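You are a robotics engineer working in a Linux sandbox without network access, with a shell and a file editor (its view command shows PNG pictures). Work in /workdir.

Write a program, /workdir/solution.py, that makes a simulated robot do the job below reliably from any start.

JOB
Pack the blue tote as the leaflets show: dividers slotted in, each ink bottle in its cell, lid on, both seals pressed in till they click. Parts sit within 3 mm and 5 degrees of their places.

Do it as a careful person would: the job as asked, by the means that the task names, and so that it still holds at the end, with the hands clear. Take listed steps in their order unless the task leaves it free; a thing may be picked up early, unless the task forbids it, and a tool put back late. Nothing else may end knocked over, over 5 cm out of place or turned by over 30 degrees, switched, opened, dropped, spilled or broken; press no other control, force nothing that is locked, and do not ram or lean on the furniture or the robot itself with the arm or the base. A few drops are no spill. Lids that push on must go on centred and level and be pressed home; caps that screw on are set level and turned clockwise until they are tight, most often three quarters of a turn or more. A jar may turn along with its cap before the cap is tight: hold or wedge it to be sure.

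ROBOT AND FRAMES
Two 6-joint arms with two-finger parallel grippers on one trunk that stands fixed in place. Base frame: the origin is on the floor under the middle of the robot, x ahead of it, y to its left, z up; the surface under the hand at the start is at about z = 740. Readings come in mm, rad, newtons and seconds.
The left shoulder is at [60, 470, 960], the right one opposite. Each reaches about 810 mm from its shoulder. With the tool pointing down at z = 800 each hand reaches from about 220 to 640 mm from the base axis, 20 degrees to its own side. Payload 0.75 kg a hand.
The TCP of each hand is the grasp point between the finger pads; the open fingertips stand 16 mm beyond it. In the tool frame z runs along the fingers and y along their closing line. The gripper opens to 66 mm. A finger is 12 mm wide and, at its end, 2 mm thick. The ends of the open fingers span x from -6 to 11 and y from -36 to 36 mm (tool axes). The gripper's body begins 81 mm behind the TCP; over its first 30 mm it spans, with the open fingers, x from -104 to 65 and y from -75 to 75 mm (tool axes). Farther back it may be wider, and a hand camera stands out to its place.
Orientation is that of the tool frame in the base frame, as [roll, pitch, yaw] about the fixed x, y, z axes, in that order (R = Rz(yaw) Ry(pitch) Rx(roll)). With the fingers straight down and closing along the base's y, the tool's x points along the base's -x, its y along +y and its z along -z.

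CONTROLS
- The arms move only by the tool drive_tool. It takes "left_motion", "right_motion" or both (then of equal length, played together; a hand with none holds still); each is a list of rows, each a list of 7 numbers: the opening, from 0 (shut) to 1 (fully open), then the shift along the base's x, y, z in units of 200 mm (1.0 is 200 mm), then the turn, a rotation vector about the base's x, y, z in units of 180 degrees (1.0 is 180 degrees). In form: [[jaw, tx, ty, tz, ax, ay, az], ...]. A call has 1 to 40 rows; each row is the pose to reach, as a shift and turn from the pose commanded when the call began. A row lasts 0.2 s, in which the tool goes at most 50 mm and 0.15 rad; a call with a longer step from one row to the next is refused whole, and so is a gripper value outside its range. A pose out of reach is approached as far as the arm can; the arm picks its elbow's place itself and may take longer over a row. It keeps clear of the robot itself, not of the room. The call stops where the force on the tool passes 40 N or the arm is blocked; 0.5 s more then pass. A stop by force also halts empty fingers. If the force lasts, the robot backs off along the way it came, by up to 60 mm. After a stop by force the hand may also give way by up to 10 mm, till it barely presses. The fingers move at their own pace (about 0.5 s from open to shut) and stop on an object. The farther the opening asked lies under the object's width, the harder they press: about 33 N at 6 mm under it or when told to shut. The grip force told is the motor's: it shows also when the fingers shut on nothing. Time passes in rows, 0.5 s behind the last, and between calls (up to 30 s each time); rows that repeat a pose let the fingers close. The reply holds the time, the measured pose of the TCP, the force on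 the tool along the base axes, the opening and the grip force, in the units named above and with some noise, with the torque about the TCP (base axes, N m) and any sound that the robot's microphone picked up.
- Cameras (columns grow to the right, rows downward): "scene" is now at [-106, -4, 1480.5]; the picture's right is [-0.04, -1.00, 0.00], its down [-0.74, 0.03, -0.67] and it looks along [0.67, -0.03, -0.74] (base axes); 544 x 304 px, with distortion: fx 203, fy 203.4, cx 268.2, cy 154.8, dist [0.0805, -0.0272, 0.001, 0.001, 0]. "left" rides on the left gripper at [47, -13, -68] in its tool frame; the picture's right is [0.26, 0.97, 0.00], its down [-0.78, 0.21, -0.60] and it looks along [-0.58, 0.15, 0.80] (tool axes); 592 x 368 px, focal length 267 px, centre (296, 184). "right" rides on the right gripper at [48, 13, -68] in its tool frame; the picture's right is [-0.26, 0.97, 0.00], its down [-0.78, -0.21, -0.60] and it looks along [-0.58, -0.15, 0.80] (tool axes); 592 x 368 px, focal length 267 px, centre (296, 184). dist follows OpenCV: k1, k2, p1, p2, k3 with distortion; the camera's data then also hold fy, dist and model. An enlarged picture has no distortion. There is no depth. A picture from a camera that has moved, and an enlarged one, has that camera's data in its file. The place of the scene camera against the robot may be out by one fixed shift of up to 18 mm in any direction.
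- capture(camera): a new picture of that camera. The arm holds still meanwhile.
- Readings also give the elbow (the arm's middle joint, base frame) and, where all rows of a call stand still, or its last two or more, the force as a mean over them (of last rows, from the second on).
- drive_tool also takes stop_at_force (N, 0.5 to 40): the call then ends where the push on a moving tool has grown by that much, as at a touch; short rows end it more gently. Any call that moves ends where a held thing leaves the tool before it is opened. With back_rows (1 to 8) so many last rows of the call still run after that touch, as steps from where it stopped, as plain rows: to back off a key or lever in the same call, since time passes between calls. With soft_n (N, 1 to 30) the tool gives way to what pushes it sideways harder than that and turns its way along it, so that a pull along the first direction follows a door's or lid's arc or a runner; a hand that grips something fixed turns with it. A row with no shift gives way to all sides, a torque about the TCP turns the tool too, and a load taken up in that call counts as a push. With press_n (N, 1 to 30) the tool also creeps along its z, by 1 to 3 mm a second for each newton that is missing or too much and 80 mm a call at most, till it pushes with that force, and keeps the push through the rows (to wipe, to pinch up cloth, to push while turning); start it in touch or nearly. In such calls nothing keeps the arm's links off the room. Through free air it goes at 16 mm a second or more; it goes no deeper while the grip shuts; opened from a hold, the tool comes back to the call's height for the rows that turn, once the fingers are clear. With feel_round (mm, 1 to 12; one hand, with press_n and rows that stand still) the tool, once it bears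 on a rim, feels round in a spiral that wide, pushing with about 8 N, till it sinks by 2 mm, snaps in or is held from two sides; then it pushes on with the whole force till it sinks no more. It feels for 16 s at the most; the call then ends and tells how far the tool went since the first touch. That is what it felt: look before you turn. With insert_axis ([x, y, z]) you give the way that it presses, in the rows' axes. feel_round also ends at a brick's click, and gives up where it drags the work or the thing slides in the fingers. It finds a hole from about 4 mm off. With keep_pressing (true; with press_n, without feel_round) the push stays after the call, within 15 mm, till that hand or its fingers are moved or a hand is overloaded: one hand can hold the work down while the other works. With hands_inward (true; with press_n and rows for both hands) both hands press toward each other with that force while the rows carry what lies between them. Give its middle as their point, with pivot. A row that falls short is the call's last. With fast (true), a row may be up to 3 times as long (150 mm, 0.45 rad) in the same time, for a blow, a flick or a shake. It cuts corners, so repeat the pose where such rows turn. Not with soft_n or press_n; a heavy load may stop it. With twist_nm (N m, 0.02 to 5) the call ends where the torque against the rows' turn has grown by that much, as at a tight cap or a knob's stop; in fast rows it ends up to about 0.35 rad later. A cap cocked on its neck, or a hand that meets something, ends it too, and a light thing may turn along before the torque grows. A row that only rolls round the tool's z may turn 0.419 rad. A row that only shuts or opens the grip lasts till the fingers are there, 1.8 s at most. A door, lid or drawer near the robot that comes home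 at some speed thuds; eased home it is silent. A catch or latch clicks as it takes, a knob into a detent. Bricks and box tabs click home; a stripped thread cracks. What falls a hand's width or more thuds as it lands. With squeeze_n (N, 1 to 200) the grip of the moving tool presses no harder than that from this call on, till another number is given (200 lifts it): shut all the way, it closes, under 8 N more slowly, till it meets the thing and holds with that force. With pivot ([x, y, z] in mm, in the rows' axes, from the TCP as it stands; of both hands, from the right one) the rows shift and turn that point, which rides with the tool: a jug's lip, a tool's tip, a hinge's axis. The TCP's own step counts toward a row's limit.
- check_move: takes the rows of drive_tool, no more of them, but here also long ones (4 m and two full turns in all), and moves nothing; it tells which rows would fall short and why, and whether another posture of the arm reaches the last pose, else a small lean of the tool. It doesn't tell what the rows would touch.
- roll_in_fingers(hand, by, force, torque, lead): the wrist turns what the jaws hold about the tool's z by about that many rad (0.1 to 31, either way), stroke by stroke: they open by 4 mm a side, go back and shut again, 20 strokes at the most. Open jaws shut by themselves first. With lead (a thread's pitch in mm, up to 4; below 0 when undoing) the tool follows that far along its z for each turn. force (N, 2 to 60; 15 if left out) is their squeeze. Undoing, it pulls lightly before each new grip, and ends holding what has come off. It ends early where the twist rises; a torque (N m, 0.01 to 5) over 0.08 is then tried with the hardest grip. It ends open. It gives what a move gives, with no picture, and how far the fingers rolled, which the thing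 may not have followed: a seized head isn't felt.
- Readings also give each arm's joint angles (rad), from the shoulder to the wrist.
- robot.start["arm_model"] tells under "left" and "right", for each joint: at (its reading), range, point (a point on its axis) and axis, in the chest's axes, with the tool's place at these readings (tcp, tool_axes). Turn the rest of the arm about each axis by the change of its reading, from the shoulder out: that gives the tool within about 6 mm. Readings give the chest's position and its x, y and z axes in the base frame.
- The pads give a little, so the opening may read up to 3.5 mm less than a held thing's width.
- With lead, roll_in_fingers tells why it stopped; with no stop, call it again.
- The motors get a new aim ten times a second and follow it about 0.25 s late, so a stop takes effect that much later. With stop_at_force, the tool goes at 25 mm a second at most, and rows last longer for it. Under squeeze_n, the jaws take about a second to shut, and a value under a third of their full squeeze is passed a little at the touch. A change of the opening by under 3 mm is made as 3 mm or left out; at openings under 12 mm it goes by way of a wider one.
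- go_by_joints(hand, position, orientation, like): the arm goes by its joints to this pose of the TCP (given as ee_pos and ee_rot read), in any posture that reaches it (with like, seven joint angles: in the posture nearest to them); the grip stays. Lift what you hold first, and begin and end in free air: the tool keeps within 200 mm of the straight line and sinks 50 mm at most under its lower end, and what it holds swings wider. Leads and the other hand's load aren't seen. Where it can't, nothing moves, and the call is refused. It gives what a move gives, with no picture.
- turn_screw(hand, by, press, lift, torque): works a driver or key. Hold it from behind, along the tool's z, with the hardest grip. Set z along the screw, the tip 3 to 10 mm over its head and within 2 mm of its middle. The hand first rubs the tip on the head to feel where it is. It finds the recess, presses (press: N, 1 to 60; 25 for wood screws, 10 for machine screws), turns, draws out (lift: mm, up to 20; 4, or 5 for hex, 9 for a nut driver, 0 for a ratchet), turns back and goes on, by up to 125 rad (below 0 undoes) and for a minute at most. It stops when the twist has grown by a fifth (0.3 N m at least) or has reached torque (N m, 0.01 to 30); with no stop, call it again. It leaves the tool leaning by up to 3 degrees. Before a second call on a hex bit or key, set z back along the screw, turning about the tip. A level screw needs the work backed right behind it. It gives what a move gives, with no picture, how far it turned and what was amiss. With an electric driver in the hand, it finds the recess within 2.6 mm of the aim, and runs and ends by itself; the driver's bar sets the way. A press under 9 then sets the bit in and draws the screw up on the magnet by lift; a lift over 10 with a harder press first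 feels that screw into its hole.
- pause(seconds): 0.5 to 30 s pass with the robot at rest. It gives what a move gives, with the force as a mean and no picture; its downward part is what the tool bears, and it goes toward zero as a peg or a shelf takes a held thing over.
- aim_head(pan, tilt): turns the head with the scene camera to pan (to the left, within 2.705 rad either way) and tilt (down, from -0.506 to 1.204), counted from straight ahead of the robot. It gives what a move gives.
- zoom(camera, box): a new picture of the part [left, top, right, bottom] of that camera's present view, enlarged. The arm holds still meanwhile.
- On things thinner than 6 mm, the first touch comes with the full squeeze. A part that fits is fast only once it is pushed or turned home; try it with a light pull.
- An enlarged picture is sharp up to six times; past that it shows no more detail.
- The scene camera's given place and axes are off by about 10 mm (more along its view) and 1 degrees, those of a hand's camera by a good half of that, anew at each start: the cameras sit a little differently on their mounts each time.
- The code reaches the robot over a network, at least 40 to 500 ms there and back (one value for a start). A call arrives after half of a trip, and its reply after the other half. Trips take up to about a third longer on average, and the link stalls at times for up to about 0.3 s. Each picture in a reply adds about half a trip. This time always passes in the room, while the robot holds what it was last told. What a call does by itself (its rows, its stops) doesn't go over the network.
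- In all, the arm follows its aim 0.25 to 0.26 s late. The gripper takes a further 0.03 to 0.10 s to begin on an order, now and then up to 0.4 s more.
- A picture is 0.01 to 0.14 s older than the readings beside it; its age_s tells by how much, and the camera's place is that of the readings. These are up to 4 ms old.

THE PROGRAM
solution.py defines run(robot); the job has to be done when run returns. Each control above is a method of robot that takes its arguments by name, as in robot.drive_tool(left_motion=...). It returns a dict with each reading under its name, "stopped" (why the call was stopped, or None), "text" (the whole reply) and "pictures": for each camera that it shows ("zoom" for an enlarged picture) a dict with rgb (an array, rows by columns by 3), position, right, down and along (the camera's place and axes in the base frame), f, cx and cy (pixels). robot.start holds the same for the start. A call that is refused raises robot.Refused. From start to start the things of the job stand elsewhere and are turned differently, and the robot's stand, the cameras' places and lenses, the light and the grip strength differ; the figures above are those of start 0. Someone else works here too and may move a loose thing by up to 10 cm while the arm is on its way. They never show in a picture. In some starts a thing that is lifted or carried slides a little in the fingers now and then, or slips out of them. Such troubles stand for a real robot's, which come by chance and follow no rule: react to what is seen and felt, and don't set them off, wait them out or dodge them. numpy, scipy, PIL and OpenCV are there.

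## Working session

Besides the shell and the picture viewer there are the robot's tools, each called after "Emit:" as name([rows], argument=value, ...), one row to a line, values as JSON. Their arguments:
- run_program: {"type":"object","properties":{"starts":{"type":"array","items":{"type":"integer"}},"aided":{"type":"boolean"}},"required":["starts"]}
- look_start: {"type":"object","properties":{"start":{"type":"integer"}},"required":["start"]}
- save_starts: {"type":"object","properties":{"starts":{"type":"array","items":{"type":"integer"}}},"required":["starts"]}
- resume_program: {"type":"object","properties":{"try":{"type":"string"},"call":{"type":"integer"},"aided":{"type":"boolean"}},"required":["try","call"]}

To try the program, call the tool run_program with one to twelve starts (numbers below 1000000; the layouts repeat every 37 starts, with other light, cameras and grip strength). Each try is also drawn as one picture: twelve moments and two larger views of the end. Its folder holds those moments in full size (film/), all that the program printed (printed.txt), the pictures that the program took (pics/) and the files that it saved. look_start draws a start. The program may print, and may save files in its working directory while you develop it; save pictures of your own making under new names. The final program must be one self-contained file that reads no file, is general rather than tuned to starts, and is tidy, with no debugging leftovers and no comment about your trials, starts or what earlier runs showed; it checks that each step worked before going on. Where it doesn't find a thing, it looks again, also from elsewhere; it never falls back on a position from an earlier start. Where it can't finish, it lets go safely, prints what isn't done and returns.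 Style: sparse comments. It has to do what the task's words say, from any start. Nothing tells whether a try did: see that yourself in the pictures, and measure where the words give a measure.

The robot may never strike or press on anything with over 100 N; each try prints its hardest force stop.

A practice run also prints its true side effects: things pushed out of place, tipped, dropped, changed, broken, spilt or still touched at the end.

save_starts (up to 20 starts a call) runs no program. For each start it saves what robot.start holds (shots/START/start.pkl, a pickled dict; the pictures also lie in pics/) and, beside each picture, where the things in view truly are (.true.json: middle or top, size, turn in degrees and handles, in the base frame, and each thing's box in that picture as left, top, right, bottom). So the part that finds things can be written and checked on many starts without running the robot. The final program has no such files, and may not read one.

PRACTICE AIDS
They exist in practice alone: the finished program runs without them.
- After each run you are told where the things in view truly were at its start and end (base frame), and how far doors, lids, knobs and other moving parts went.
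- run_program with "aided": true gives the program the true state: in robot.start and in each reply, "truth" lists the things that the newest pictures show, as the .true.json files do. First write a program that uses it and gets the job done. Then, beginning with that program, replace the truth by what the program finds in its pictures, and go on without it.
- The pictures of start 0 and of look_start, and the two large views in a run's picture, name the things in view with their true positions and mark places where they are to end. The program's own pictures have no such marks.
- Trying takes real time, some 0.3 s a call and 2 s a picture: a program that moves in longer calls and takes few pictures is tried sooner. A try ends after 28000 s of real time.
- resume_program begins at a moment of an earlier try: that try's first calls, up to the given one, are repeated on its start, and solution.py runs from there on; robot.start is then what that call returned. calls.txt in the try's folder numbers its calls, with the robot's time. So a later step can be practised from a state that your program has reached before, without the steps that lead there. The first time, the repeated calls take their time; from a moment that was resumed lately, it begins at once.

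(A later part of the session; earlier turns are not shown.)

View /workdir/dev/m.png

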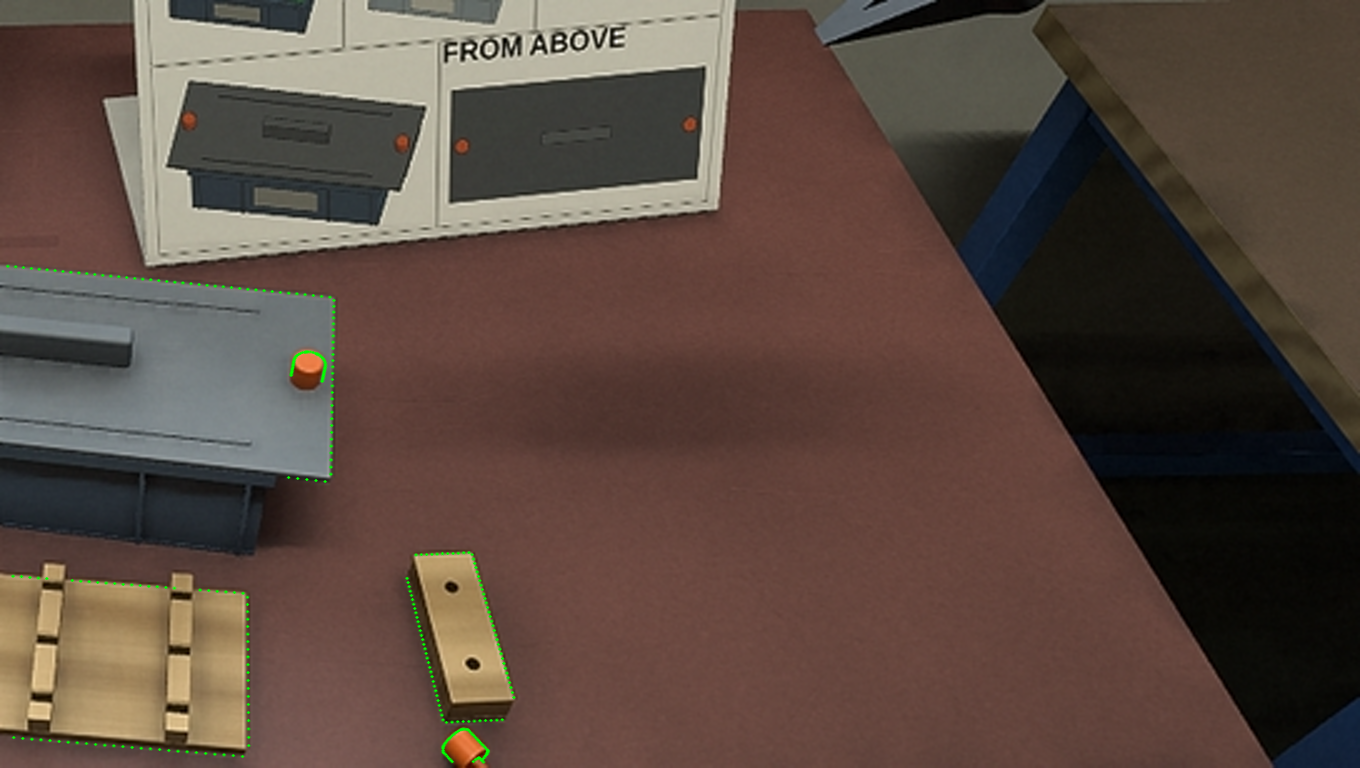

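```bash
cd /workdir && wc -l src/*.py && cat src/a_base.py src/b_arm.py
```

```text
   199 src/a_base.py
   144 src/b_arm.py
   186 src/c_shapes.py
   263 src/d_see.py
   402 src/e_plan.py
   415 src/f_room.py
   335 src/g_work.py
  1944 total
"""Packs the blue tote: dividers, ink bottles, lid and seals.

Poses are 4x4 matrices in the base frame (mm). Every part is located by fitting its known
shape to the edges in a picture; the same fits calibrate the arms and the cameras.
"""
import contextlib
import copy
import functools
import itertools

import cv2
import numpy as np
from numpy.linalg import inv
from scipy.spatial import ConvexHull
from scipy.spatial.transform import Rotation

TABLE = 740.0
HANDS = ("left", "right")
SIDE, OTHER = {"left": -1, "right": 1}, {"left": "right", "right": "left"}
X, Y, Z = np.eye(3)
DEG = np.pi / 180


class Trouble(Exception):
    """A step did not work."""


def must(done, otherwise):
    if not done:
        raise Trouble(otherwise)


# ---------------------------------------------------------------- geometry

def rx(a):
    c, s = np.cos(a), np.sin(a)
    return np.array([[1, 0, 0], [0, c, -s], [0, s, c]])


def ry(a):
    c, s = np.cos(a), np.sin(a)
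    return np.array([[c, 0, s], [0, 1, 0], [-s, 0, c]])


def rz(a):
    c, s = np.cos(a), np.sin(a)
    return np.array([[c, -s, 0], [s, c, 0], [0, 0, 1]])


def turn(v):
    return cv2.Rodrigues(np.array(v, float))[0]


def rotvec(R):
    v = 0.5 * np.array([R[2, 1] - R[1, 2], R[0, 2] - R[2, 0], R[1, 0] - R[0, 1]])
    s, c = np.linalg.norm(v), (np.trace(R) - 1) / 2
    if c < -0.9:
        return Rotation.from_matrix(R).as_rotvec()
    return v * (np.arctan2(s, c) / s if s > 1e-12 else 1)


def pose(p=(0, 0, 0), R=None):
    T = np.eye(4)
    T[:3, 3] = p
    if R is not None:
        T[:3, :3] = R
    return T


def flat(x, y, yaw, z=TABLE):
    return pose((x, y, z), rz(yaw))


def apply(T, P):
    return np.asarray(P, float) @ T[:3, :3].T + T[:3, 3]


def nudge(v):
    return pose(v[:3], turn(v[3:]))


def gap(A, B):
    """The shift and turn, in A's axes, that lead from A to B."""
    D = inv(A) @ B
    return np.r_[D[:3, 3], rotvec(D[:3, :3])]


def shifted(T, d):
    return pose(d) @ T


def yaw_of(T):
    return np.arctan2(T[1, 0], T[0, 0])


def wrap(a, period=2 * np.pi):
    return (a + period / 2) % period - period / 2


def unit(v):
    v = np.asarray(v, float)
    return v / (np.linalg.norm(v, axis=-1, keepdims=True) + 1e-12)


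def norm(v):
    return float(np.linalg.norm(v))


# ---------------------------------------------------------------- arm kinematics

SHOULDER = {"left": np.array([60.0, 470, 960]), "right": np.array([60.0, -470, 960])}
UPPER, FORE, HAND = float(np.hypot(60, 300)), 300.0, 199.8
CRANK = float(np.arctan2(60, 300))
TOOL_AXES = np.array([[0, 0, 1.0], [0, 1, 0], [-1, 0, 0]])
DOWN = np.diag([-1.0, 1, -1])
LOW = np.array([-2.0, -1.2, 0.2, -2.2, 0.2, -2.85])
HIGH = np.array([2.0, 1.19, 2.7, 2.2, 2.08, 2.85])


def links(hand, q):
    """Elbow, wrist and tool pose at the joint angles q."""
    side = SIDE[hand]
    base = rz(side * q[0])
    elbow = SHOULDER[hand] + base @ ry(q[1]) @ [60.0, 0, 300]
    fore = base @ ry(q[1] + q[2] - np.pi / 2)
    wrist = elbow + FORE * fore[:, 0]
    R = fore @ rx(side * q[3]) @ ry(q[4]) @ rx(side * q[5])
    return elbow, wrist, pose(wrist + HAND * R[:, 0], R @ TOOL_AXES)


def forward(hand, q):
    return links(hand, q)[2]


def inverses(hand, T):
    """Joint angles for a stack of tool poses, and how far the wrist lies from the shoulder."""
    side = SIDE[hand]
    d = T[:, :3, 3] - HAND * T[:, :3, 2] - SHOULDER[hand].astype(T.dtype)
    span = np.sqrt(np.einsum("ij,ij->i", d, d))
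    r = np.clip(span, 50, UPPER + FORE - 0.1)
    azimuth, rise = np.arctan2(d[:, 1], d[:, 0]), np.arctan2(d[:, 2], np.hypot(d[:, 0], d[:, 1]))
    q1 = np.pi / 2 - CRANK - rise - np.arccos((UPPER ** 2 + r ** 2 - FORE ** 2) / (2 * UPPER * r))
    pitch = np.arccos((FORE ** 2 + r ** 2 - UPPER ** 2) / (2 * FORE * r)) - rise
    ca, sa, cp, sp = np.cos(azimuth), np.sin(azimuth), np.cos(pitch), np.sin(pitch)
    fore = np.stack([ca * cp, sa * cp, -sp, -sa, ca, 0 * ca, ca * sp, sa * sp, cp], 1).reshape(-1, 3, 3)
    M = fore @ T[:, :3, :3]
    return np.c_[side * azimuth, q1, np.pi / 2 - q1 + pitch, side * np.arctan2(M[:, 1, 2], -M[:, 2, 2]),
                 np.arccos(np.clip(M[:, 0, 2], -1, 1)), side * np.arctan2(M[:, 0, 1], -M[:, 0, 0])], span


def inverse(hand, T):
    q, span = inverses(hand, T[None])
    return q[0] if span[0] < UPPER + FORE - 1 else None


def strain(hand, T):
    """How badly each pose suits the arm: 0 is at ease, infinite is out of reach."""
    d = T[:, :3, 3] - HAND * T[:, :3, 2] - SHOULDER[hand]
    near, cost = np.einsum("ij,ij->i", d, d) < 597 ** 2, np.full(len(T), np.inf, np.float32)
    q, span = inverses(hand, T[near].astype(np.float32))
    limits = np.maximum(0, [(span - 540) / 40, (q[:, 1] - 1.12) / 0.045, (0.4 - q[:, 4]) / 0.15])
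    ease = (limits ** 2).sum(0) + 0.15 * q[:, 3] ** 2 + 0.03 * q[:, 5] ** 2
    cost[near] = np.where(((q > LOW) & (q < HIGH)).all(1), ease, np.inf)
    return cost


def within_reach(hand, T, span=585):
    d = T[:3, 3] - HAND * T[:3, 2] - SHOULDER[hand]
    return shifted(T, -unit(d) * max(0, norm(d) - span))


def leaning(bearing, tilt, roll=0.0):
    """The tool points down, tilted towards the bearing; unrolled, its camera is underneath."""
    return rz(bearing) @ ry(-tilt) @ DOWN @ rz(roll)


def bearing_of(hand, p):
    return np.arctan2(p[1] - SHOULDER[hand][1], p[0] - SHOULDER[hand][0])


def jacobian(hand, q):
    """How the tool shifts and turns, in its own axes, with each joint."""
    T = forward(hand, q)
    return np.array([gap(T, forward(hand, q + 1e-5 * e)) / 1e-5 for e in np.eye(6)]).T


def loads(hand, q, extra=0.0):
    """Gravity's torque on each joint, in units of that on a level, stretched shoulder."""
    elbow, wrist, T = links(hand, q)
    side, shoulder = SIDE[hand], SHOULDER[hand]
    base = rz(side * q[0])
    fore = base @ ry(q[1] + q[2] - np.pi / 2)
    grip = T[:3, 3] - 110 * T[:3, 2] - 10 * T[:3, 0]
    masses = [(0.7, 0.3 * shoulder + 0.7 * elbow, 1), (0.75, (elbow + wrist) / 2, 2),
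              (0.8, grip, 5), (extra, T[:3, 3], 5)]
    joints = [(shoulder, side * Z), (shoulder, base[:, 1]), (elbow, base[:, 1]), (wrist, side * fore[:, 0]),
              (wrist, (fore @ rx(side * q[3]))[:, 1]), (wrist, side * T[:3, 2])]
    return np.array([sum(m * (a[1] * (p[0] - o[0]) - a[0] * (p[1] - o[1])) for m, p, last in masses if j <= last)
                     for j, (o, a) in enumerate(joints)]) / 1000


# ---------------------------------------------------------------- one arm

SAG = np.array([0, 30, 24, 110, 90, 0]) * 1e-3
PLAY = np.array([4.4, 10.8, 7.5, 2.8, 3.4, 4.5]) * 1e-3
CLOSE = np.array([0.8, 1.0, 1.5, 2.5, 2.5, 4]) * 1e-3
WANDER = np.array([0.6] * 3 + [0.002] * 3)
READING = np.array([0.1] * 3 + [0.0006] * 3)
LIMITS = np.array([[-3.0, -1.7, 0.06, -3.0, 0.1, -3.04], [3.0, 1.21, 3.0, 3.0, 2.17, 3.04]])
OPEN = 66.0


def told(reply, hand):
    return pose(reply[hand + "_ee_pos"], Rotation.from_euler("xyz", reply[hand + "_ee_rot"]).as_matrix())


def euler(T):
    return [float(a) for a in Rotation.from_matrix(T[:3, :3]).as_euler("xyz")]


def line(A, B, step=6.0):
    d, w = B[:3, 3] - A[:3, 3], rotvec(B[:3, :3] @ A[:3, :3].T)
    n = int(max(norm(d) / step, norm(w) * 400 / step)) + 1
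    return [pose(A[:3, 3] + d * t, turn(w * t) @ A[:3, :3]) for t in np.arange(1, n + 1) / n]


class Arm:
    """Each joint sags under its load and lags by its play; both are learnt and commanded ahead."""

    def __init__(self, robot, hand):
        self.robot, self.hand = robot, hand
        self.offset = np.zeros(6)
        self.jaw, self.load, self.snapped = OPEN, 0.0, False
        self.give = np.c_[SAG, PLAY, np.zeros(6)]
        self.doubt = np.array([np.diag([0.2 * s, 0.25 * p, 0.002]) ** 2 for s, p in zip(SAG, PLAY)])
        self.read(robot.start)
        self.aim, self.adrift = self.q - self.sag(self.q), True

    def read(self, reply):
        q = np.delete(np.array(reply[self.hand + "_joint angles"], float), 2)
        J = jacobian(self.hand, q) / READING[:, None]
        self.q = q + np.linalg.solve(J.T @ J + np.eye(6) / 0.001 ** 2, J.T @ (gap(forward(self.hand, q), told(reply, self.hand)) / READING))
        self.width = float(reply[self.hand + "_gripper_width"])
        self.force = np.array(reply[self.hand + "_ft_force"], float)
        self.text = reply["text"]
        self.snapped |= any(sound in str(reply.get("heard")) for sound in ("snap", "click"))

    def tool(self):
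        return forward(self.hand, self.q + self.offset)

    def joints(self, T):
        q = inverse(self.hand, T)
        must(q is not None, "a pose is out of reach")
        return np.clip(q - self.offset, LIMITS[0], LIMITS[1])

    def sag(self, q):
        return self.give[:, 0] * loads(self.hand, q, self.load) + self.give[:, 2]

    def home(self, q):
        """Goes to q by the joints, which also makes the commanded pose known again."""
        aim = q - self.sag(q)
        T = forward(self.hand, aim)
        self.read(self.robot.go_by_joints(hand=self.hand, position=[float(v) for v in T[:3, 3]], orientation=euler(T),
                                          like=[float(a) for a in np.insert(aim, 2, 0)]))
        self.aim, self.adrift = aim, False

    def send(self, aims, **options):
        """Plays joint commands as rows; tells whether they all ran."""
        rows, last, before = [], self.aim, forward(self.hand, self.aim)
        for aim in aims:
            T = forward(self.hand, aim)
            d = gap(before, T)
            n = int(max(norm(d[:3]) / 44, norm(d[3:]) / 0.13)) + 1
            rows += [last + (aim - last) * (i + 1) / n for i in range(n)]
            last, before = aim, T
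        for i in range(0, len(rows), 40):
            origin, motion = forward(self.hand, self.aim), []
            for aim in rows[i:i + 40]:
                T = forward(self.hand, aim)
                step = np.r_[(T[:3, 3] - origin[:3, 3]) / 200, rotvec(T[:3, :3] @ origin[:3, :3].T) / np.pi]
                motion.append([self.jaw / OPEN] + [float(v) for v in step])
            reply = self.robot.drive_tool(**{self.hand + "_motion": motion}, **options)
            self.read(reply)
            if reply["stopped"] or "out of reach" in self.text:
                self.aim, self.adrift = self.q - ("measured one" not in str(reply["stopped"])) * self.sag(self.q), True
                return False
            self.aim = aim
        return True

    def follow(self, path, learn=True, hold=2):
        """Leads the joints through path, one point a row, and ends with the play relaxed."""
        start, mark, way, aims = self.q, self.q.copy(), np.zeros(6), []
        for i, q in enumerate(path):
            ahead = path[min(i + 1, len(path) - 1)]
            moving = np.abs(ahead - mark) > CLOSE
            way = np.where(moving, np.sign(ahead - mark), way)
            mark = np.where(moving, ahead, mark)
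            if i == 0:
                aims.append(start - self.sag(start) + 0.8 * way * self.give[:, 1])
            aims.append(q - self.sag(q) + way * self.give[:, 1])
        end, peak = path[-1], aims[-1]
        if not self.send(aims + [peak] * hold + [end - self.sag(end)]):
            return False
        if learn and not self.adrift:
            noise = 1e-6 + ((np.linalg.pinv(jacobian(self.hand, end)) * WANDER) ** 2).sum(1)
            for j in np.flatnonzero(np.abs(end - start) > 0.015):
                row = np.array([loads(self.hand, end, self.load)[j], -way[j], 1])
                P = self.doubt[j] + np.diag([0, 0.03 * PLAY[j], 2e-4]) ** 2
                gain = P @ row / (row @ P @ row + noise[j])
                self.give[j] += gain * np.clip(self.q[j] - peak[j] - row @ self.give[j], -0.008, 0.008)
                self.doubt[j] = P - np.outer(gain, row @ P)
        return True

    def swing(self, *goals, pace=30.0):
        """Through joint positions, in free air."""
        path, q = [], self.q
        for goal in goals:
            poses = [forward(self.hand, q + (goal - q) * t) for t in np.linspace(0, 1, 5)]
            steps = [gap(a, b) for a, b in zip(poses, poses[1:])]
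            n = int(sum(max(norm(d[:3]), 300 * norm(d[3:])) for d in steps) / pace * 1.3) + 2
            t = np.arange(1, n + 1) / n
            path += [q + (goal - q) * s for s in 0.5 * t + 0.25 * (1 - np.cos(np.pi * t))]
            q = goal
        return self.follow(path)

    def slide(self, T, step=6.0, learn=True):
        """Straight to the tool pose T."""
        return self.follow([self.joints(P) for P in line(self.tool(), T, step)], learn)

    def settle(self, T, within=0.7, tries=6, point=(0, 0, 0), learn=True):
        """Corrects till the given point of the tool is where T has it; height counts half."""
        goal, extra = self.joints(T), np.zeros(6)
        for i in range(tries + 1):
            miss = apply(self.tool(), point) - apply(T, point)
            if i == tries or norm(miss * [1, 1, 0.5]) < within * (1 + 0.1 * i) and norm(gap(T, self.tool())[3:]) < 0.015:
                return miss
            self.follow([goal + extra], learn, hold=1)
            extra += 0.25 * (goal - self.q)

    def grip(self, opening, rows=4, **options):
        self.jaw = float(np.clip(opening, 0, OPEN))
        self.send([self.aim] * rows, **options)
        return self.width
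```

```bash
cd /workdir && cat src/c_shapes.py src/d_see.py
```

```text
# ---------------------------------------------------------------- shapes

class Solid:
    """A convex body."""

    def __init__(self, corners):
        self.corners = np.array(corners, float)
        self.hull = ConvexHull(self.corners)
        self.planes = np.unique(self.hull.equations.round(5), axis=0)
        self.middle = (self.corners.min(0) + self.corners.max(0)) / 2
        self.radius = np.linalg.norm(self.corners - self.middle, axis=1).max()

    def distance(self, P):
        return (P @ self.planes[:, :3].T + self.planes[:, 3]).max(-1)

    def hides(self, eye, P, grow):
        a, b = (Q @ self.planes[:, :3].T + self.planes[:, 3] - grow for Q in (eye, P))
        t = a / np.where(a == b, 1e-9, a - b)
        enter, leave = np.where(a > 0, t, 0).max(1), np.where(b > 0, t, 1).min(1)
        return (enter < leave) & ~((a > 0) & (b > 0)).any(1)

    def skin(self, step):
        """Points on the surface, about step apart."""
        P = []
        for tri in self.corners[self.hull.simplices]:
            n = int(np.ptp(tri, axis=0).max() / step * 2) + 1
            P.append(np.array([(i, j, n - i - j) for i in range(n + 1) for j in range(n + 1 - i)]) @ tri / n)
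        P = np.vstack([self.corners] + P)
        return P[np.unique(np.round(P / step), axis=0, return_index=True)[1]]


def block(xs, ys, zs):
    return Solid(list(itertools.product(xs, ys, zs)))


def lathe(profile):
    return Solid([(r * np.cos(a), r * np.sin(a), z) for r, z in profile for a in np.arange(16) * np.pi / 8])


def stroke(a, b, outward, step=5.0):
    """Edge samples: point, direction, and the way that leads off the face."""
    a, b = np.array(a, float), np.array(b, float)
    n = max(1, round(norm(b - a) / step))
    return np.array([np.r_[a + (b - a) * (i + 0.5) / n, unit(b - a), outward] for i in range(n)])


def rims(corners, across, step=4.0):
    """Both rims of a plate, each sample with the normals of its two faces; the corners run round across."""
    corners, rows = np.array(corners, float), []
    for a, b in zip(corners, np.roll(corners, -1, 0)):
        side = unit(np.cross(b - a, across))
        for d in (across, -across):
            samples = stroke(a + d, b + d, unit(side + unit(d)), step)
            rows.append(np.c_[samples, np.tile(np.r_[side, unit(d)], (len(samples), 1))])
    return np.vstack(rows)


def slab(hx, hy, low, high, step=5.0):
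    return rims([(x, y, (low + high) / 2) for x, y in ((-hx, -hy), (hx, -hy), (hx, hy), (-hx, hy))], Z * (high - low) / 2, step)


def frame(hx, hy, z, way=1, step=5.0):
    return np.vstack([stroke((-hx, s * hy, z), (hx, s * hy, z), s * way * Y, step) for s in (1, -1)]
                     + [stroke((s * hx, -hy, z), (s * hx, hy, z), s * way * X, step) for s in (1, -1)])


def ring(r, z, x=0.0, way=1, n=24):
    a = np.arange(n) * 2 * np.pi / n
    c, s, o = np.cos(a), np.sin(a), np.zeros(n)
    return np.c_[x + r * c, r * s, o + z, -s, c, o, way * c, way * s, o]


def outline(profile, eye, step):
    """The silhouette of a convex turned body as seen from eye."""
    r, z = np.array([(0, profile[0][1])] + profile + [(0, profile[-1][1])], float).T
    normal = unit(np.c_[np.diff(z), -np.diff(r)])
    cos = (r[1:] - normal[:, 1] * (eye[2] - z[1:]) / np.maximum(normal[:, 0], 1e-9)) / np.hypot(eye[0], eye[1])
    limit, rows = np.arccos(np.clip(cos, -1, 1)), []
    for i in range(1, len(profile) + 1):
        for s in (1, -1):
            n = int(abs(limit[i] - limit[i - 1]) * r[i] / step)
            out = unit(normal[i] + normal[i - 1])
            rows += [(s * (limit[i - 1] + (limit[i] - limit[i - 1]) * (k + 0.5) / n), r[i], z[i], 0, 1, 0, *out) for k in range(n)]
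            dr, dz = r[i + 1] - r[i], z[i + 1] - z[i]
            n = max(1, round(np.hypot(dr, dz) / step)) if 0 < limit[i] < np.pi and dz else 0
            rows += [(s * limit[i], r[i] + dr * (k + 0.5) / n, z[i] + dz * (k + 0.5) / n, dr, 0, dz, *normal[i]) for k in range(n)]
    a, r, z, dr, da, dz, nr, nz = np.reshape(rows, (-1, 8)).T
    c, s = np.cos(a + np.arctan2(eye[1], eye[0])), np.sin(a + np.arctan2(eye[1], eye[0]))
    return np.c_[r * c, r * s, z, unit(np.c_[dr * c - da * s, dr * s + da * c, dz]), nr * c, nr * s, nz]


class Shape:
    def __init__(self, name, colour, solids, edges=(), plates=(), profiles=(), step=3.0, label=None):
        self.name, self.colour, self.solids, self.profiles, self.step = name, colour, solids, profiles, step
        self.tints = [c for c in (colour, label) if c]
        self.lines, self.plates = np.vstack([np.zeros((0, 9)), *edges]), np.vstack([np.zeros((0, 15)), *plates])
        self.corners = np.vstack([s.corners for s in solids])
        self.middle = (self.corners.min(0) + self.corners.max(0)) / 2
        self.radius = np.linalg.norm(self.corners - self.middle, axis=1).max()
        self.turns = np.array([pose(R=rz(a)) for a in np.linspace(0, 2 * np.pi, 24 if profiles else 2, False)])

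    def skin(self):
        return np.vstack([s.skin(min(10, self.radius / 5)) for s in self.solids])

    def core(self):
        """Points a little inside the surface."""
        P = np.vstack([s.middle + 0.7 * (s.skin(self.radius / 5) - s.middle) for s in self.solids])
        return P[::len(P) // 120 + 1]

    def edges(self, eye):
        P, ray = self.plates, eye - self.plates[:, :3]
        contour = (P[:, 9:12] * ray).sum(1) * (P[:, 12:] * ray).sum(1) < 0
        return np.vstack([self.lines, P[contour, :9]] + [outline(p, eye, self.step) for p in self.profiles])

    def hides(self, eye, P, grow):
        hit = np.zeros(len(P), bool)
        rays = unit(P - eye)
        for s in self.solids:
            near = ~hit & (np.linalg.norm(np.cross(rays, s.middle - eye), axis=1) < s.radius + 2 * abs(grow))
            if near.any():
                hit[near] = s.hides(eye, P[near], grow)
        return hit


RIM, FLOOR, HOLE, PITCH = 86.0, 4.0, 147.0, 64.0
SIGNS = list(itertools.product((1, -1), repeat=2))

TOTE = Shape("tote", "blue",
             [block((-132, 132), (-68, 68), (0, FLOOR))]
             + [block((-134, 134), (64 * s, 70 * s), (0, RIM)) for s in (1, -1)]
             + [block((128 * s, 134 * s), (-70, 70), (0, RIM)) for s in (1, -1)]
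             + [block((134 * s, 162 * s), (-40, 40), (RIM - 8, RIM)) for s in (1, -1)],
             [frame(128, 64, RIM, -1)]
             + [stroke((-134, 70 * s, RIM), (134, 70 * s, RIM), s * Y) for s in (1, -1)]
             + [stroke((162 * s, -40, RIM), (162 * s, 40, RIM), s * X) for s in (1, -1)]
             + [stroke((136 * s, 40 * t, RIM), (162 * s, 40 * t, RIM), t * Y) for s, t in SIGNS]
             + [stroke((134 * s, 42 * t, RIM), (134 * s, 70 * t, RIM), s * X) for s, t in SIGNS])

BODY = [(25, 0), (26, 1.2), (26, 44), (24.6, 47), (20, 50), (13, 53.5)]
CAP = [(15, 53.3), (15, 72.6)]
BOTTLE = {c: Shape(c + " bottle", c, [lathe(BODY), lathe(CAP)], profiles=[BODY, CAP], label="grey")
          for c in ("green", "yellow", "black", "red")}
BOTTLES = tuple(BOTTLE.values())
HEAD, STEM = [(9, 16), (9, 30.4), (7.6, 32)], [(1.5, 0), (3, 3), (3, 16)]
SEAL = Shape("seal", "orange", [lathe(HEAD), lathe(STEM)], profiles=[HEAD, STEM], step=1.2)
LID = Shape("lid", "grey", [block((-162, 162), (-70, 70), (6, 10)), block((-45, 45), (-7.3, 7.3), (10, 34)),
                            block((-127, 127), (-63, 63), (0, 6))],
            [frame(44.5, 6.3, 33), ring(4.2, 10, HOLE, -1, 12), ring(4.2, 10, -HOLE, -1, 12)], [slab(162, 70, 6, 10)])
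RACK = Shape("rack", "card", [block((-150, 150), (-50, 50), (0, 8))]
             + [block((x - 6, x + 6), (-48, 48), (8, 20)) for x in (-113, -39, 39, 113)], plates=[slab(150, 50, 0, 8)])
HOLDER = Shape("holder", "card", [block((-48, 48), (-17, 17), (0, 22))], plates=[slab(48, 17, 0, 22, 3)])


def divider(name, half, bottom, top):
    corners = [(-half, 8), (3 - half, 0), *bottom, (half - 3, 0), (half, 8), (half, 52), *top, (-half, 52)]
    solid = Solid([(x, y, z) for x, z in corners for y in (-2, 2)])
    return Shape(name, "card", [solid], plates=[rims([(x, 0, z) for x, z in corners], -2 * Y, 3)])


LONG = divider("long divider", 125, [], [(x + d, z) for x in (PITCH, 0, -PITCH)
                                         for d, z in ((4, 52), (2.4, 49), (2.4, 26), (-2.4, 26), (-2.4, 49), (-4, 52))])
SHORT = divider("short divider", 61, [(-4.5, 0), (-2.4, 3), (-2.4, 27), (2.4, 27), (2.4, 3), (4.5, 0)], [])
DIVIDERS = (LONG, SHORT)
TRUNK = Shape("trunk", None, [block((-300, 180), (-640, 640), (700, 840))])

FINGER = [(x, y, z) for xs, ys, z in (((-2, 8), (0, 1.5), 15.5), ((-21.5, 18), (0, 25), -40)) for x in xs for y in ys]
KNUCKLE = [(x, y, z) for xs, ys, z in (((-20, 18), (0, 23), -35), ((-26, 28), (0, 28), -48), ((-28, 28), (0, 30), -81))
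           for x in xs for y in ys]
HOUSING = [block((-30, 30), (-75, 75), (-111, -81)), block((-104, -30), (-24, 24), (-135, -81)),
           block((-35, 35), (-35, 35), (-200, -111)), block((30, 66), (-26, 26), (-100, -68))]


@functools.lru_cache(None)
def gripper(opening, fingers_only=False):
    solids, edges = [] if fingers_only else list(HOUSING), []
    for s in (1, -1):
        place = lambda p: (p[0], s * (opening / 2 + p[1]), p[2])
        solids += [Solid([place(p) for p in part]) for part in (FINGER, KNUCKLE)]
        edges += [stroke(place((8.44, 2.33, 14)), place((13.63, 13.93, -12)), s * Y, 1.5),
                  stroke(place((-1, 0, 15.5)), place((7, 0, 15.5)), Z, 1.0),
                  stroke(place((-2.49, 0.14, 13)), place((-14.46, 3.49, -20)), -s * Y, 1.5)]
    return Shape("gripper", None, solids, edges)


# ---------------------------------------------------------------- pictures

# Each colour is a stretch in (log red/green, log blue/green), with its width.
HUES = {"table": ((0.24, -0.05), (0.40, -0.12), 0.10), "red": ((0.62, -0.05), (1.7, -0.2), 0.16),
        "orange": ((0.6, -0.42), (1.0, -1.6), 0.19), "card": ((0.11, -0.28), (0.33, -0.68), 0.15),
        "yellow": ((0.05, -0.5), (0.3, -2.0), 0.17), "green": ((-0.35, -0.22), (-1.3, -0.8), 0.19),
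        "blue": ((-0.15, 0.09), (-0.5, 0.32), 0.13), "grey": ((0.02, 0.0), (-0.08, 0.02), 0.11)}
TABLE_HUE = np.array([0.30, -0.08])


def chroma(rgb):
    level = np.log(np.asarray(rgb, np.float32) + 6)
    return level[..., ::2] - level[..., 1:2]


def hue_charts():
    """For each colour, how well each hue fits it, on a grid of 0.01 from -3 on."""
    hue, like = np.stack(np.meshgrid(*[np.arange(-3, 3, 0.01)] * 2), -1), {}
    for colour, (a, b, width) in HUES.items():
        along = np.subtract(b, a)
        t = np.clip((hue - a) @ along / (along @ along), 0, 1)
        like[colour] = 1 / (1 + (((hue - a - t[..., None] * along) / width) ** 2).sum(-1) ** 2)
    best = np.max(list(like.values()), 0)
    return {colour: (v * v / best).astype(np.float32) for colour, v in like.items()}


CHARTS = hue_charts()


def lookup(image, uv):
    at = (uv - 0.5).astype(np.float32)
    return cv2.remap(image, at[..., 0], at[..., 1], cv2.INTER_LINEAR, borderMode=cv2.BORDER_REPLICATE)


def camera_of(picture):
    u, _, v = np.linalg.svd(np.c_[picture["right"], picture["down"], picture["along"]])
    return pose(picture["position"], u @ v)


class View:
    """A picture, its camera's pose, and the bodies that stood in the room at the time."""

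    def __init__(self, picture, camera, q=None):
        self.rgb = np.asarray(picture["rgb"], np.float32)
        self.f, self.centre = picture["f"], np.array([picture["cx"], picture["cy"]])
        self.size = np.array(self.rgb.shape[1::-1])
        self.camera, self.q, self.pose = camera, q, camera_of(picture)
        self.bodies, self.cast, self.level, self.maps = [], np.zeros(2, np.float32), 160.0, {}
        self.vague, self.trimmed = [], False

    def project(self, P):
        C = (np.asarray(P, float) - self.pose[:3, 3]) @ self.pose[:3, :3]
        return self.centre + self.f * C[..., :2] / np.maximum(C[..., 2:], 5)

    def inside(self, uv, margin=2):
        return ((uv > margin) & (uv < self.size - margin)).all(-1)

    def covered(self, P, but=None, grow=1.0):
        hit = np.zeros(len(P), bool)
        for owner, shape, T in self.bodies:
            if owner is not but:
                hit |= shape.hides(apply(inv(T), self.pose[:3, 3]), apply(inv(T), P), grow + 4 * (owner in self.vague))
        return hit

    def blot(self, image, P):
        """Clears the image where the convex body with these corners shows."""
        C = apply(inv(self.pose), P)
        ahead, behind = C[C[:, 2] > 10], C[C[:, 2] <= 10]
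        if len(ahead):
            C = np.vstack([ahead] + [a + (b - a) * (a[2] - 10) / (a[2] - b[2]) for a in ahead for b in behind])
            uv = self.centre + self.f * C[:, :2] / C[:, 2:]
            outline = cv2.convexHull(np.clip(uv, -30000, 30000).astype(np.int32))
            cv2.fillConvexPoly(image, outline, 0)
            cv2.polylines(image, [outline], True, 0, 3)

    def member(self, colour):
        if colour not in self.maps:
            rgb = cv2.GaussianBlur(self.rgb, (0, 0), 0.7)
            like = lookup(CHARTS["grey" if colour == "black" else colour], (chroma(rgb) - self.cast + 3) * 100)
            if colour == "black":
                like = np.maximum(like / (1 + (rgb[..., 0] / (1.5 * self.level)) ** 8), 1 / (1 + (rgb.max(2) / (0.3 * self.level)) ** 6))
            self.maps[colour] = like
        return self.maps[colour]

    def steps(self, uv, normal, reach, tints, keep=4):
        """The strongest colour steps along each normal: their places and how much they look like the part's edge."""
        s = np.arange(-reach - 2, reach + 2.1, 0.5)
        rays, side = uv[:, None] + s[:, None] * normal[:, None], normal[:, None, ::-1] * [1, -1]
        rgb = sum(lookup(self.rgb, rays + k * side) for k in (-1.5, 0, 1.5)) / 3
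        g = np.linalg.norm(rgb[:, 2:] - rgb[:, :-2], axis=2)
        a, b, c = g[:, 2:-4], g[:, 3:-3], g[:, 4:-2]
        weight = np.where((b >= a) & (b > c), b * b / (b * b + 60), 0)
        if tints:
            glare = np.clip((rgb.min(2) - 160) / 50, 0, 1)
            own, light = np.max([glare] + [lookup(self.member(colour), rays) for colour in tints], 0), rgb.sum(2)
            darker = np.where(light[:, 7:-1] < light[:, 1:-7], 0.9, 0.4)
            weight = weight * (0.1 + 0.9 * np.sqrt(own[:, 1:-7])) * np.maximum(1 - own[:, 7:-1], darker)
        place = s[4:-4] + np.clip(0.25 * (a - c) / np.minimum(a - 2 * b + c, -1e-6), -0.25, 0.25)
        best = np.argsort(-(weight + 1e-4 * b * (weight > 0)), 1)[:, :keep]
        return np.take_along_axis(place, best, 1), np.take_along_axis(weight, best, 1)


class Fit:
    """The pose of a shape that best explains the edges in some views, given a prior pose and its covariance."""

    def __init__(self, shape, prior, doubt, views, but=None):
        self.shape, self.views, self.but = shape, views, but
        w, V = np.linalg.eigh(doubt)
        self.root = V * np.sqrt(np.maximum(w, 1e-12))
        self.pose, self.count, self.expected, self.share, self.info = prior, 0, 0, 0.0, np.zeros((6, 6))
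        self.matched = [0] * len(views)
        rng = np.random.default_rng(0)
        for reach, blur, draws in ((1, 0.3, 2500), (0.5, 0.15, 1500), (0.15, 0.06, 0), (0.05, 0, 0), (0, 0, 0)):
            rows = [r for r in (self.sample(k, reach) for k in range(len(views))) if r]
            if not rows:
                self.count, self.share = 0, 0.0
                return
            J, place, weight, spread, source = (np.concatenate(c) for c in zip(*rows))
            A, width = J @ self.root, np.maximum(0.6, blur * spread)
            trust = np.minimum(1, 25 / np.bincount(source)[source])
            back = np.linalg.solve(self.root, gap(self.pose, prior))
            starts = [np.zeros(6)]
            if draws:
                tries, some = rng.normal(size=(draws, 6)) * 1.15 * reach, slice(None, None, len(A) // 100 + 1)
                miss = ((place[some] - (tries @ A[some].T)[..., None]) / width[some, None]).astype(np.float32)
                starts += list(tries[np.argsort(-(weight[some] / (1 + miss * miss) ** 2).max(2).sum(1))[:10]])
            _, z, pull = max((self.climb(z, A, place, weight, width, trust, back) for z in starts), key=lambda r: r[0])
            self.pose = self.pose @ nudge(self.root @ z)
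        good = pull > 0.45
        self.count, self.expected, self.share = int(good.sum()), len(good), float(good.mean())
        self.matched = [int(good[source == k].sum()) for k in range(len(views))]
        self.info = (J.T * good * trust) @ J / 0.5 ** 2
        self.doubt = self.root @ inv(self.root.T @ self.info @ self.root + np.eye(6)) @ self.root.T

    def sure(self, least=14):
        return self.count >= least and self.share > (0.7 if self.shape in (TOTE, LID) else 0.5)

    def visible(self, view):
        eye = apply(inv(self.pose), view.pose[:3, 3])
        E = self.shape.edges(eye)
        P = apply(self.pose, E[:, :3])
        seen = view.inside(view.project(P))
        if self.shape.colour:
            seen &= ~self.shape.hides(eye, E[:, :3], -0.4) & ~view.covered(P, self.but)
        return E[seen]

    def sample(self, k, reach):
        view = self.views[k]
        E = self.visible(view)
        if len(E) < 4:
            return None
        at = lambda P, T=self.pose: view.project(apply(T, P))
        uv = at(E[:, :3])
        normal = unit(at(E[:, :3] + 0.1 * E[:, 3:6]) - uv)[:, ::-1] * [1, -1]
        normal *= np.where(((at(E[:, :3] + 0.1 * E[:, 6:]) - uv) * normal).sum(1) < 0, -1, 1)[:, None]
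        J = np.array([((at(E[:, :3], self.pose @ nudge(1e-4 * e)) - uv) * normal).sum(1) / 1e-4 for e in np.eye(6)]).T
        spread = np.minimum(np.linalg.norm(J @ self.root, axis=1), 20)
        span = int(3 + 2.7 * reach * np.percentile(spread, 90))
        return (J, *view.steps(uv, normal, span, self.shape.tints), spread, np.full(len(E), k))

    @staticmethod
    def climb(z, A, place, weight, width, trust, back):
        for i in range(10):
            sigma = np.maximum(0.6, width * max(0.45, 0.85 ** i))
            like = weight * np.exp(-0.5 * ((place - (A @ z)[:, None]) / sigma[:, None]) ** 2)
            share = like / (like.sum(1, keepdims=True) + 0.15)
            scale = trust / sigma ** 2
            z = np.linalg.solve((A.T * share.sum(1) * scale) @ A + np.eye(6), A.T @ ((share * place).sum(1) * scale) + back)
        return like.max(1) @ trust - 0.15 * norm(z - back) ** 2, z, share.max(1)


def spread(x, y, z, about_x, about_y, about_z):
    """A covariance from standard deviations in mm and degrees."""
    return np.diag([x, y, z, about_x * DEG, about_y * DEG, about_z * DEG]) ** 2


def resting(thing, mm, deg, lean=0.15):
    """The covariance, in its own frame, of a thing that may have slid and turned on a level surface, or in its slot."""
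    if thing.shape in DIVIDERS:
        return spread(mm, 0.3, 0.5, 0.7, 0.15, 0.15)
    return moved(spread(mm, mm, 0.6, lean, lean, deg), inv(pose(apply(thing.pose, thing.shape.middle))) @ thing.pose)


def moved(doubt, T):
    """The covariance of a frame that rides at T on the frame with the given one."""
    J = np.array([gap(T, nudge(1e-5 * e) @ T) / 1e-5 for e in np.eye(6)]).T
    return J @ doubt @ J.T


# ---------------------------------------------------------------- calibration

class Rig:
    """Joint offsets, camera mounts and the scene camera's error, solved from views of the tote and the fingers."""

    SLOT = {"left": np.arange(12), "right": np.arange(12, 24), "scene": np.arange(24, 30), "tote": np.arange(30, 33)}
    PRIOR = np.array(([1.2 * DEG, 0.5 * DEG, 0.6 * DEG, 2 * DEG, 2 * DEG, 3 * DEG] + [4, 4, 9] + [0.7 * DEG] * 3) * 2
                     + [13, 13, 20] + [0.9 * DEG] * 3 + [40, 40, 5 * DEG])

    def __init__(self, start):
        self.mount = {hand: inv(told(start, hand)) @ camera_of(start["pictures"][hand]) for hand in HANDS}
        self.x, self.doubt, self.seen = np.zeros(33), np.diag(self.PRIOR ** 2), []
        self.head = self.anchor = np.eye(4)
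        self.mean, self.weight = self.x, inv(self.doubt)

    def moor(self, anchor):
        """Keeps what is learnt, and goes on with the tote standing near a new anchor."""
        self.doubt[30:], self.doubt[:, 30:] = 0, 0
        self.doubt[30:, 30:] = np.diag(self.PRIOR[30:] ** 2)
        self.x = np.r_[self.x[:30], 0, 0, 0]
        self.anchor, self.mean, self.weight, self.seen = anchor, self.x, inv(self.doubt), []

    def offset(self, hand):
        return self.x[self.SLOT[hand][:6]]

    def lens(self, hand, x=None):
        return self.mount[hand] @ nudge((self.x if x is None else x)[self.SLOT[hand][6:]])

    def camera(self, name, q, x=None):
        x = self.x if x is None else x
        if name == "scene":
            return self.head @ nudge(x[24:30])
        return forward(name, q + x[self.SLOT[name][:6]]) @ self.lens(name, x)

    def tote(self, x=None):
        return self.anchor @ flat(*(self.x if x is None else x)[30:], 0)

    def predict(self, name, q, fingers, x):
        return inv(self.lens(name, x)) if fingers else inv(self.camera(name, q, x)) @ self.tote(x)

    def slopes(self, name, q, fingers):
        T, J = self.predict(name, q, fingers, self.x), np.zeros((6, 33))
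        for i in np.r_[self.SLOT[name], self.SLOT["tote"]]:
            J[:, i] = gap(T, self.predict(name, q, fingers, self.x + 1e-5 * (np.arange(33) == i))) / 1e-5
        return T, J

    def learn(self, view, thing):
        """Fits the tote or the view's own fingers and takes the result in."""
        shape = thing.shape
        key = view.camera, view.q, shape is not TOTE
        T, J = self.slopes(*key)
        fit = Fit(shape, view.pose @ T, 1.5 * J @ self.doubt @ J.T + spread(1, 1, 1, 0.3, 0.3, 0.3), [view], thing)
        if fit.share < 0.6 or fit.count < 40:
            return False
        T = inv(view.pose) @ fit.pose
        jitter = spread(0.03, 0.03, 0.03, 0.02, 0.02, 0.02)
        if view.camera in HANDS and shape is TOTE:
            jitter += J[:, self.SLOT[view.camera][:6]] @ J[:, self.SLOT[view.camera][:6]].T * 6e-4 ** 2
        self.seen.append((key, T, np.linalg.solve(np.eye(6) + fit.info @ jitter, fit.info)))
        self.solve()
        return True

    def solve(self):
        for i in range(2):
            H, g = self.weight, self.weight @ (self.mean - self.x)
            for k, (key, T, info) in enumerate(self.seen):
                now, J = self.slopes(*key)
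                miss = gap(now, T)
                w = 1.0 if i == 0 and k == len(self.seen) - 1 else 1 / (1 + miss @ info @ miss / 40)
                H, g = H + w * J.T @ info @ J, g + w * J.T @ info @ miss
            self.doubt = inv(H)
            self.x = self.x + self.doubt @ g
```

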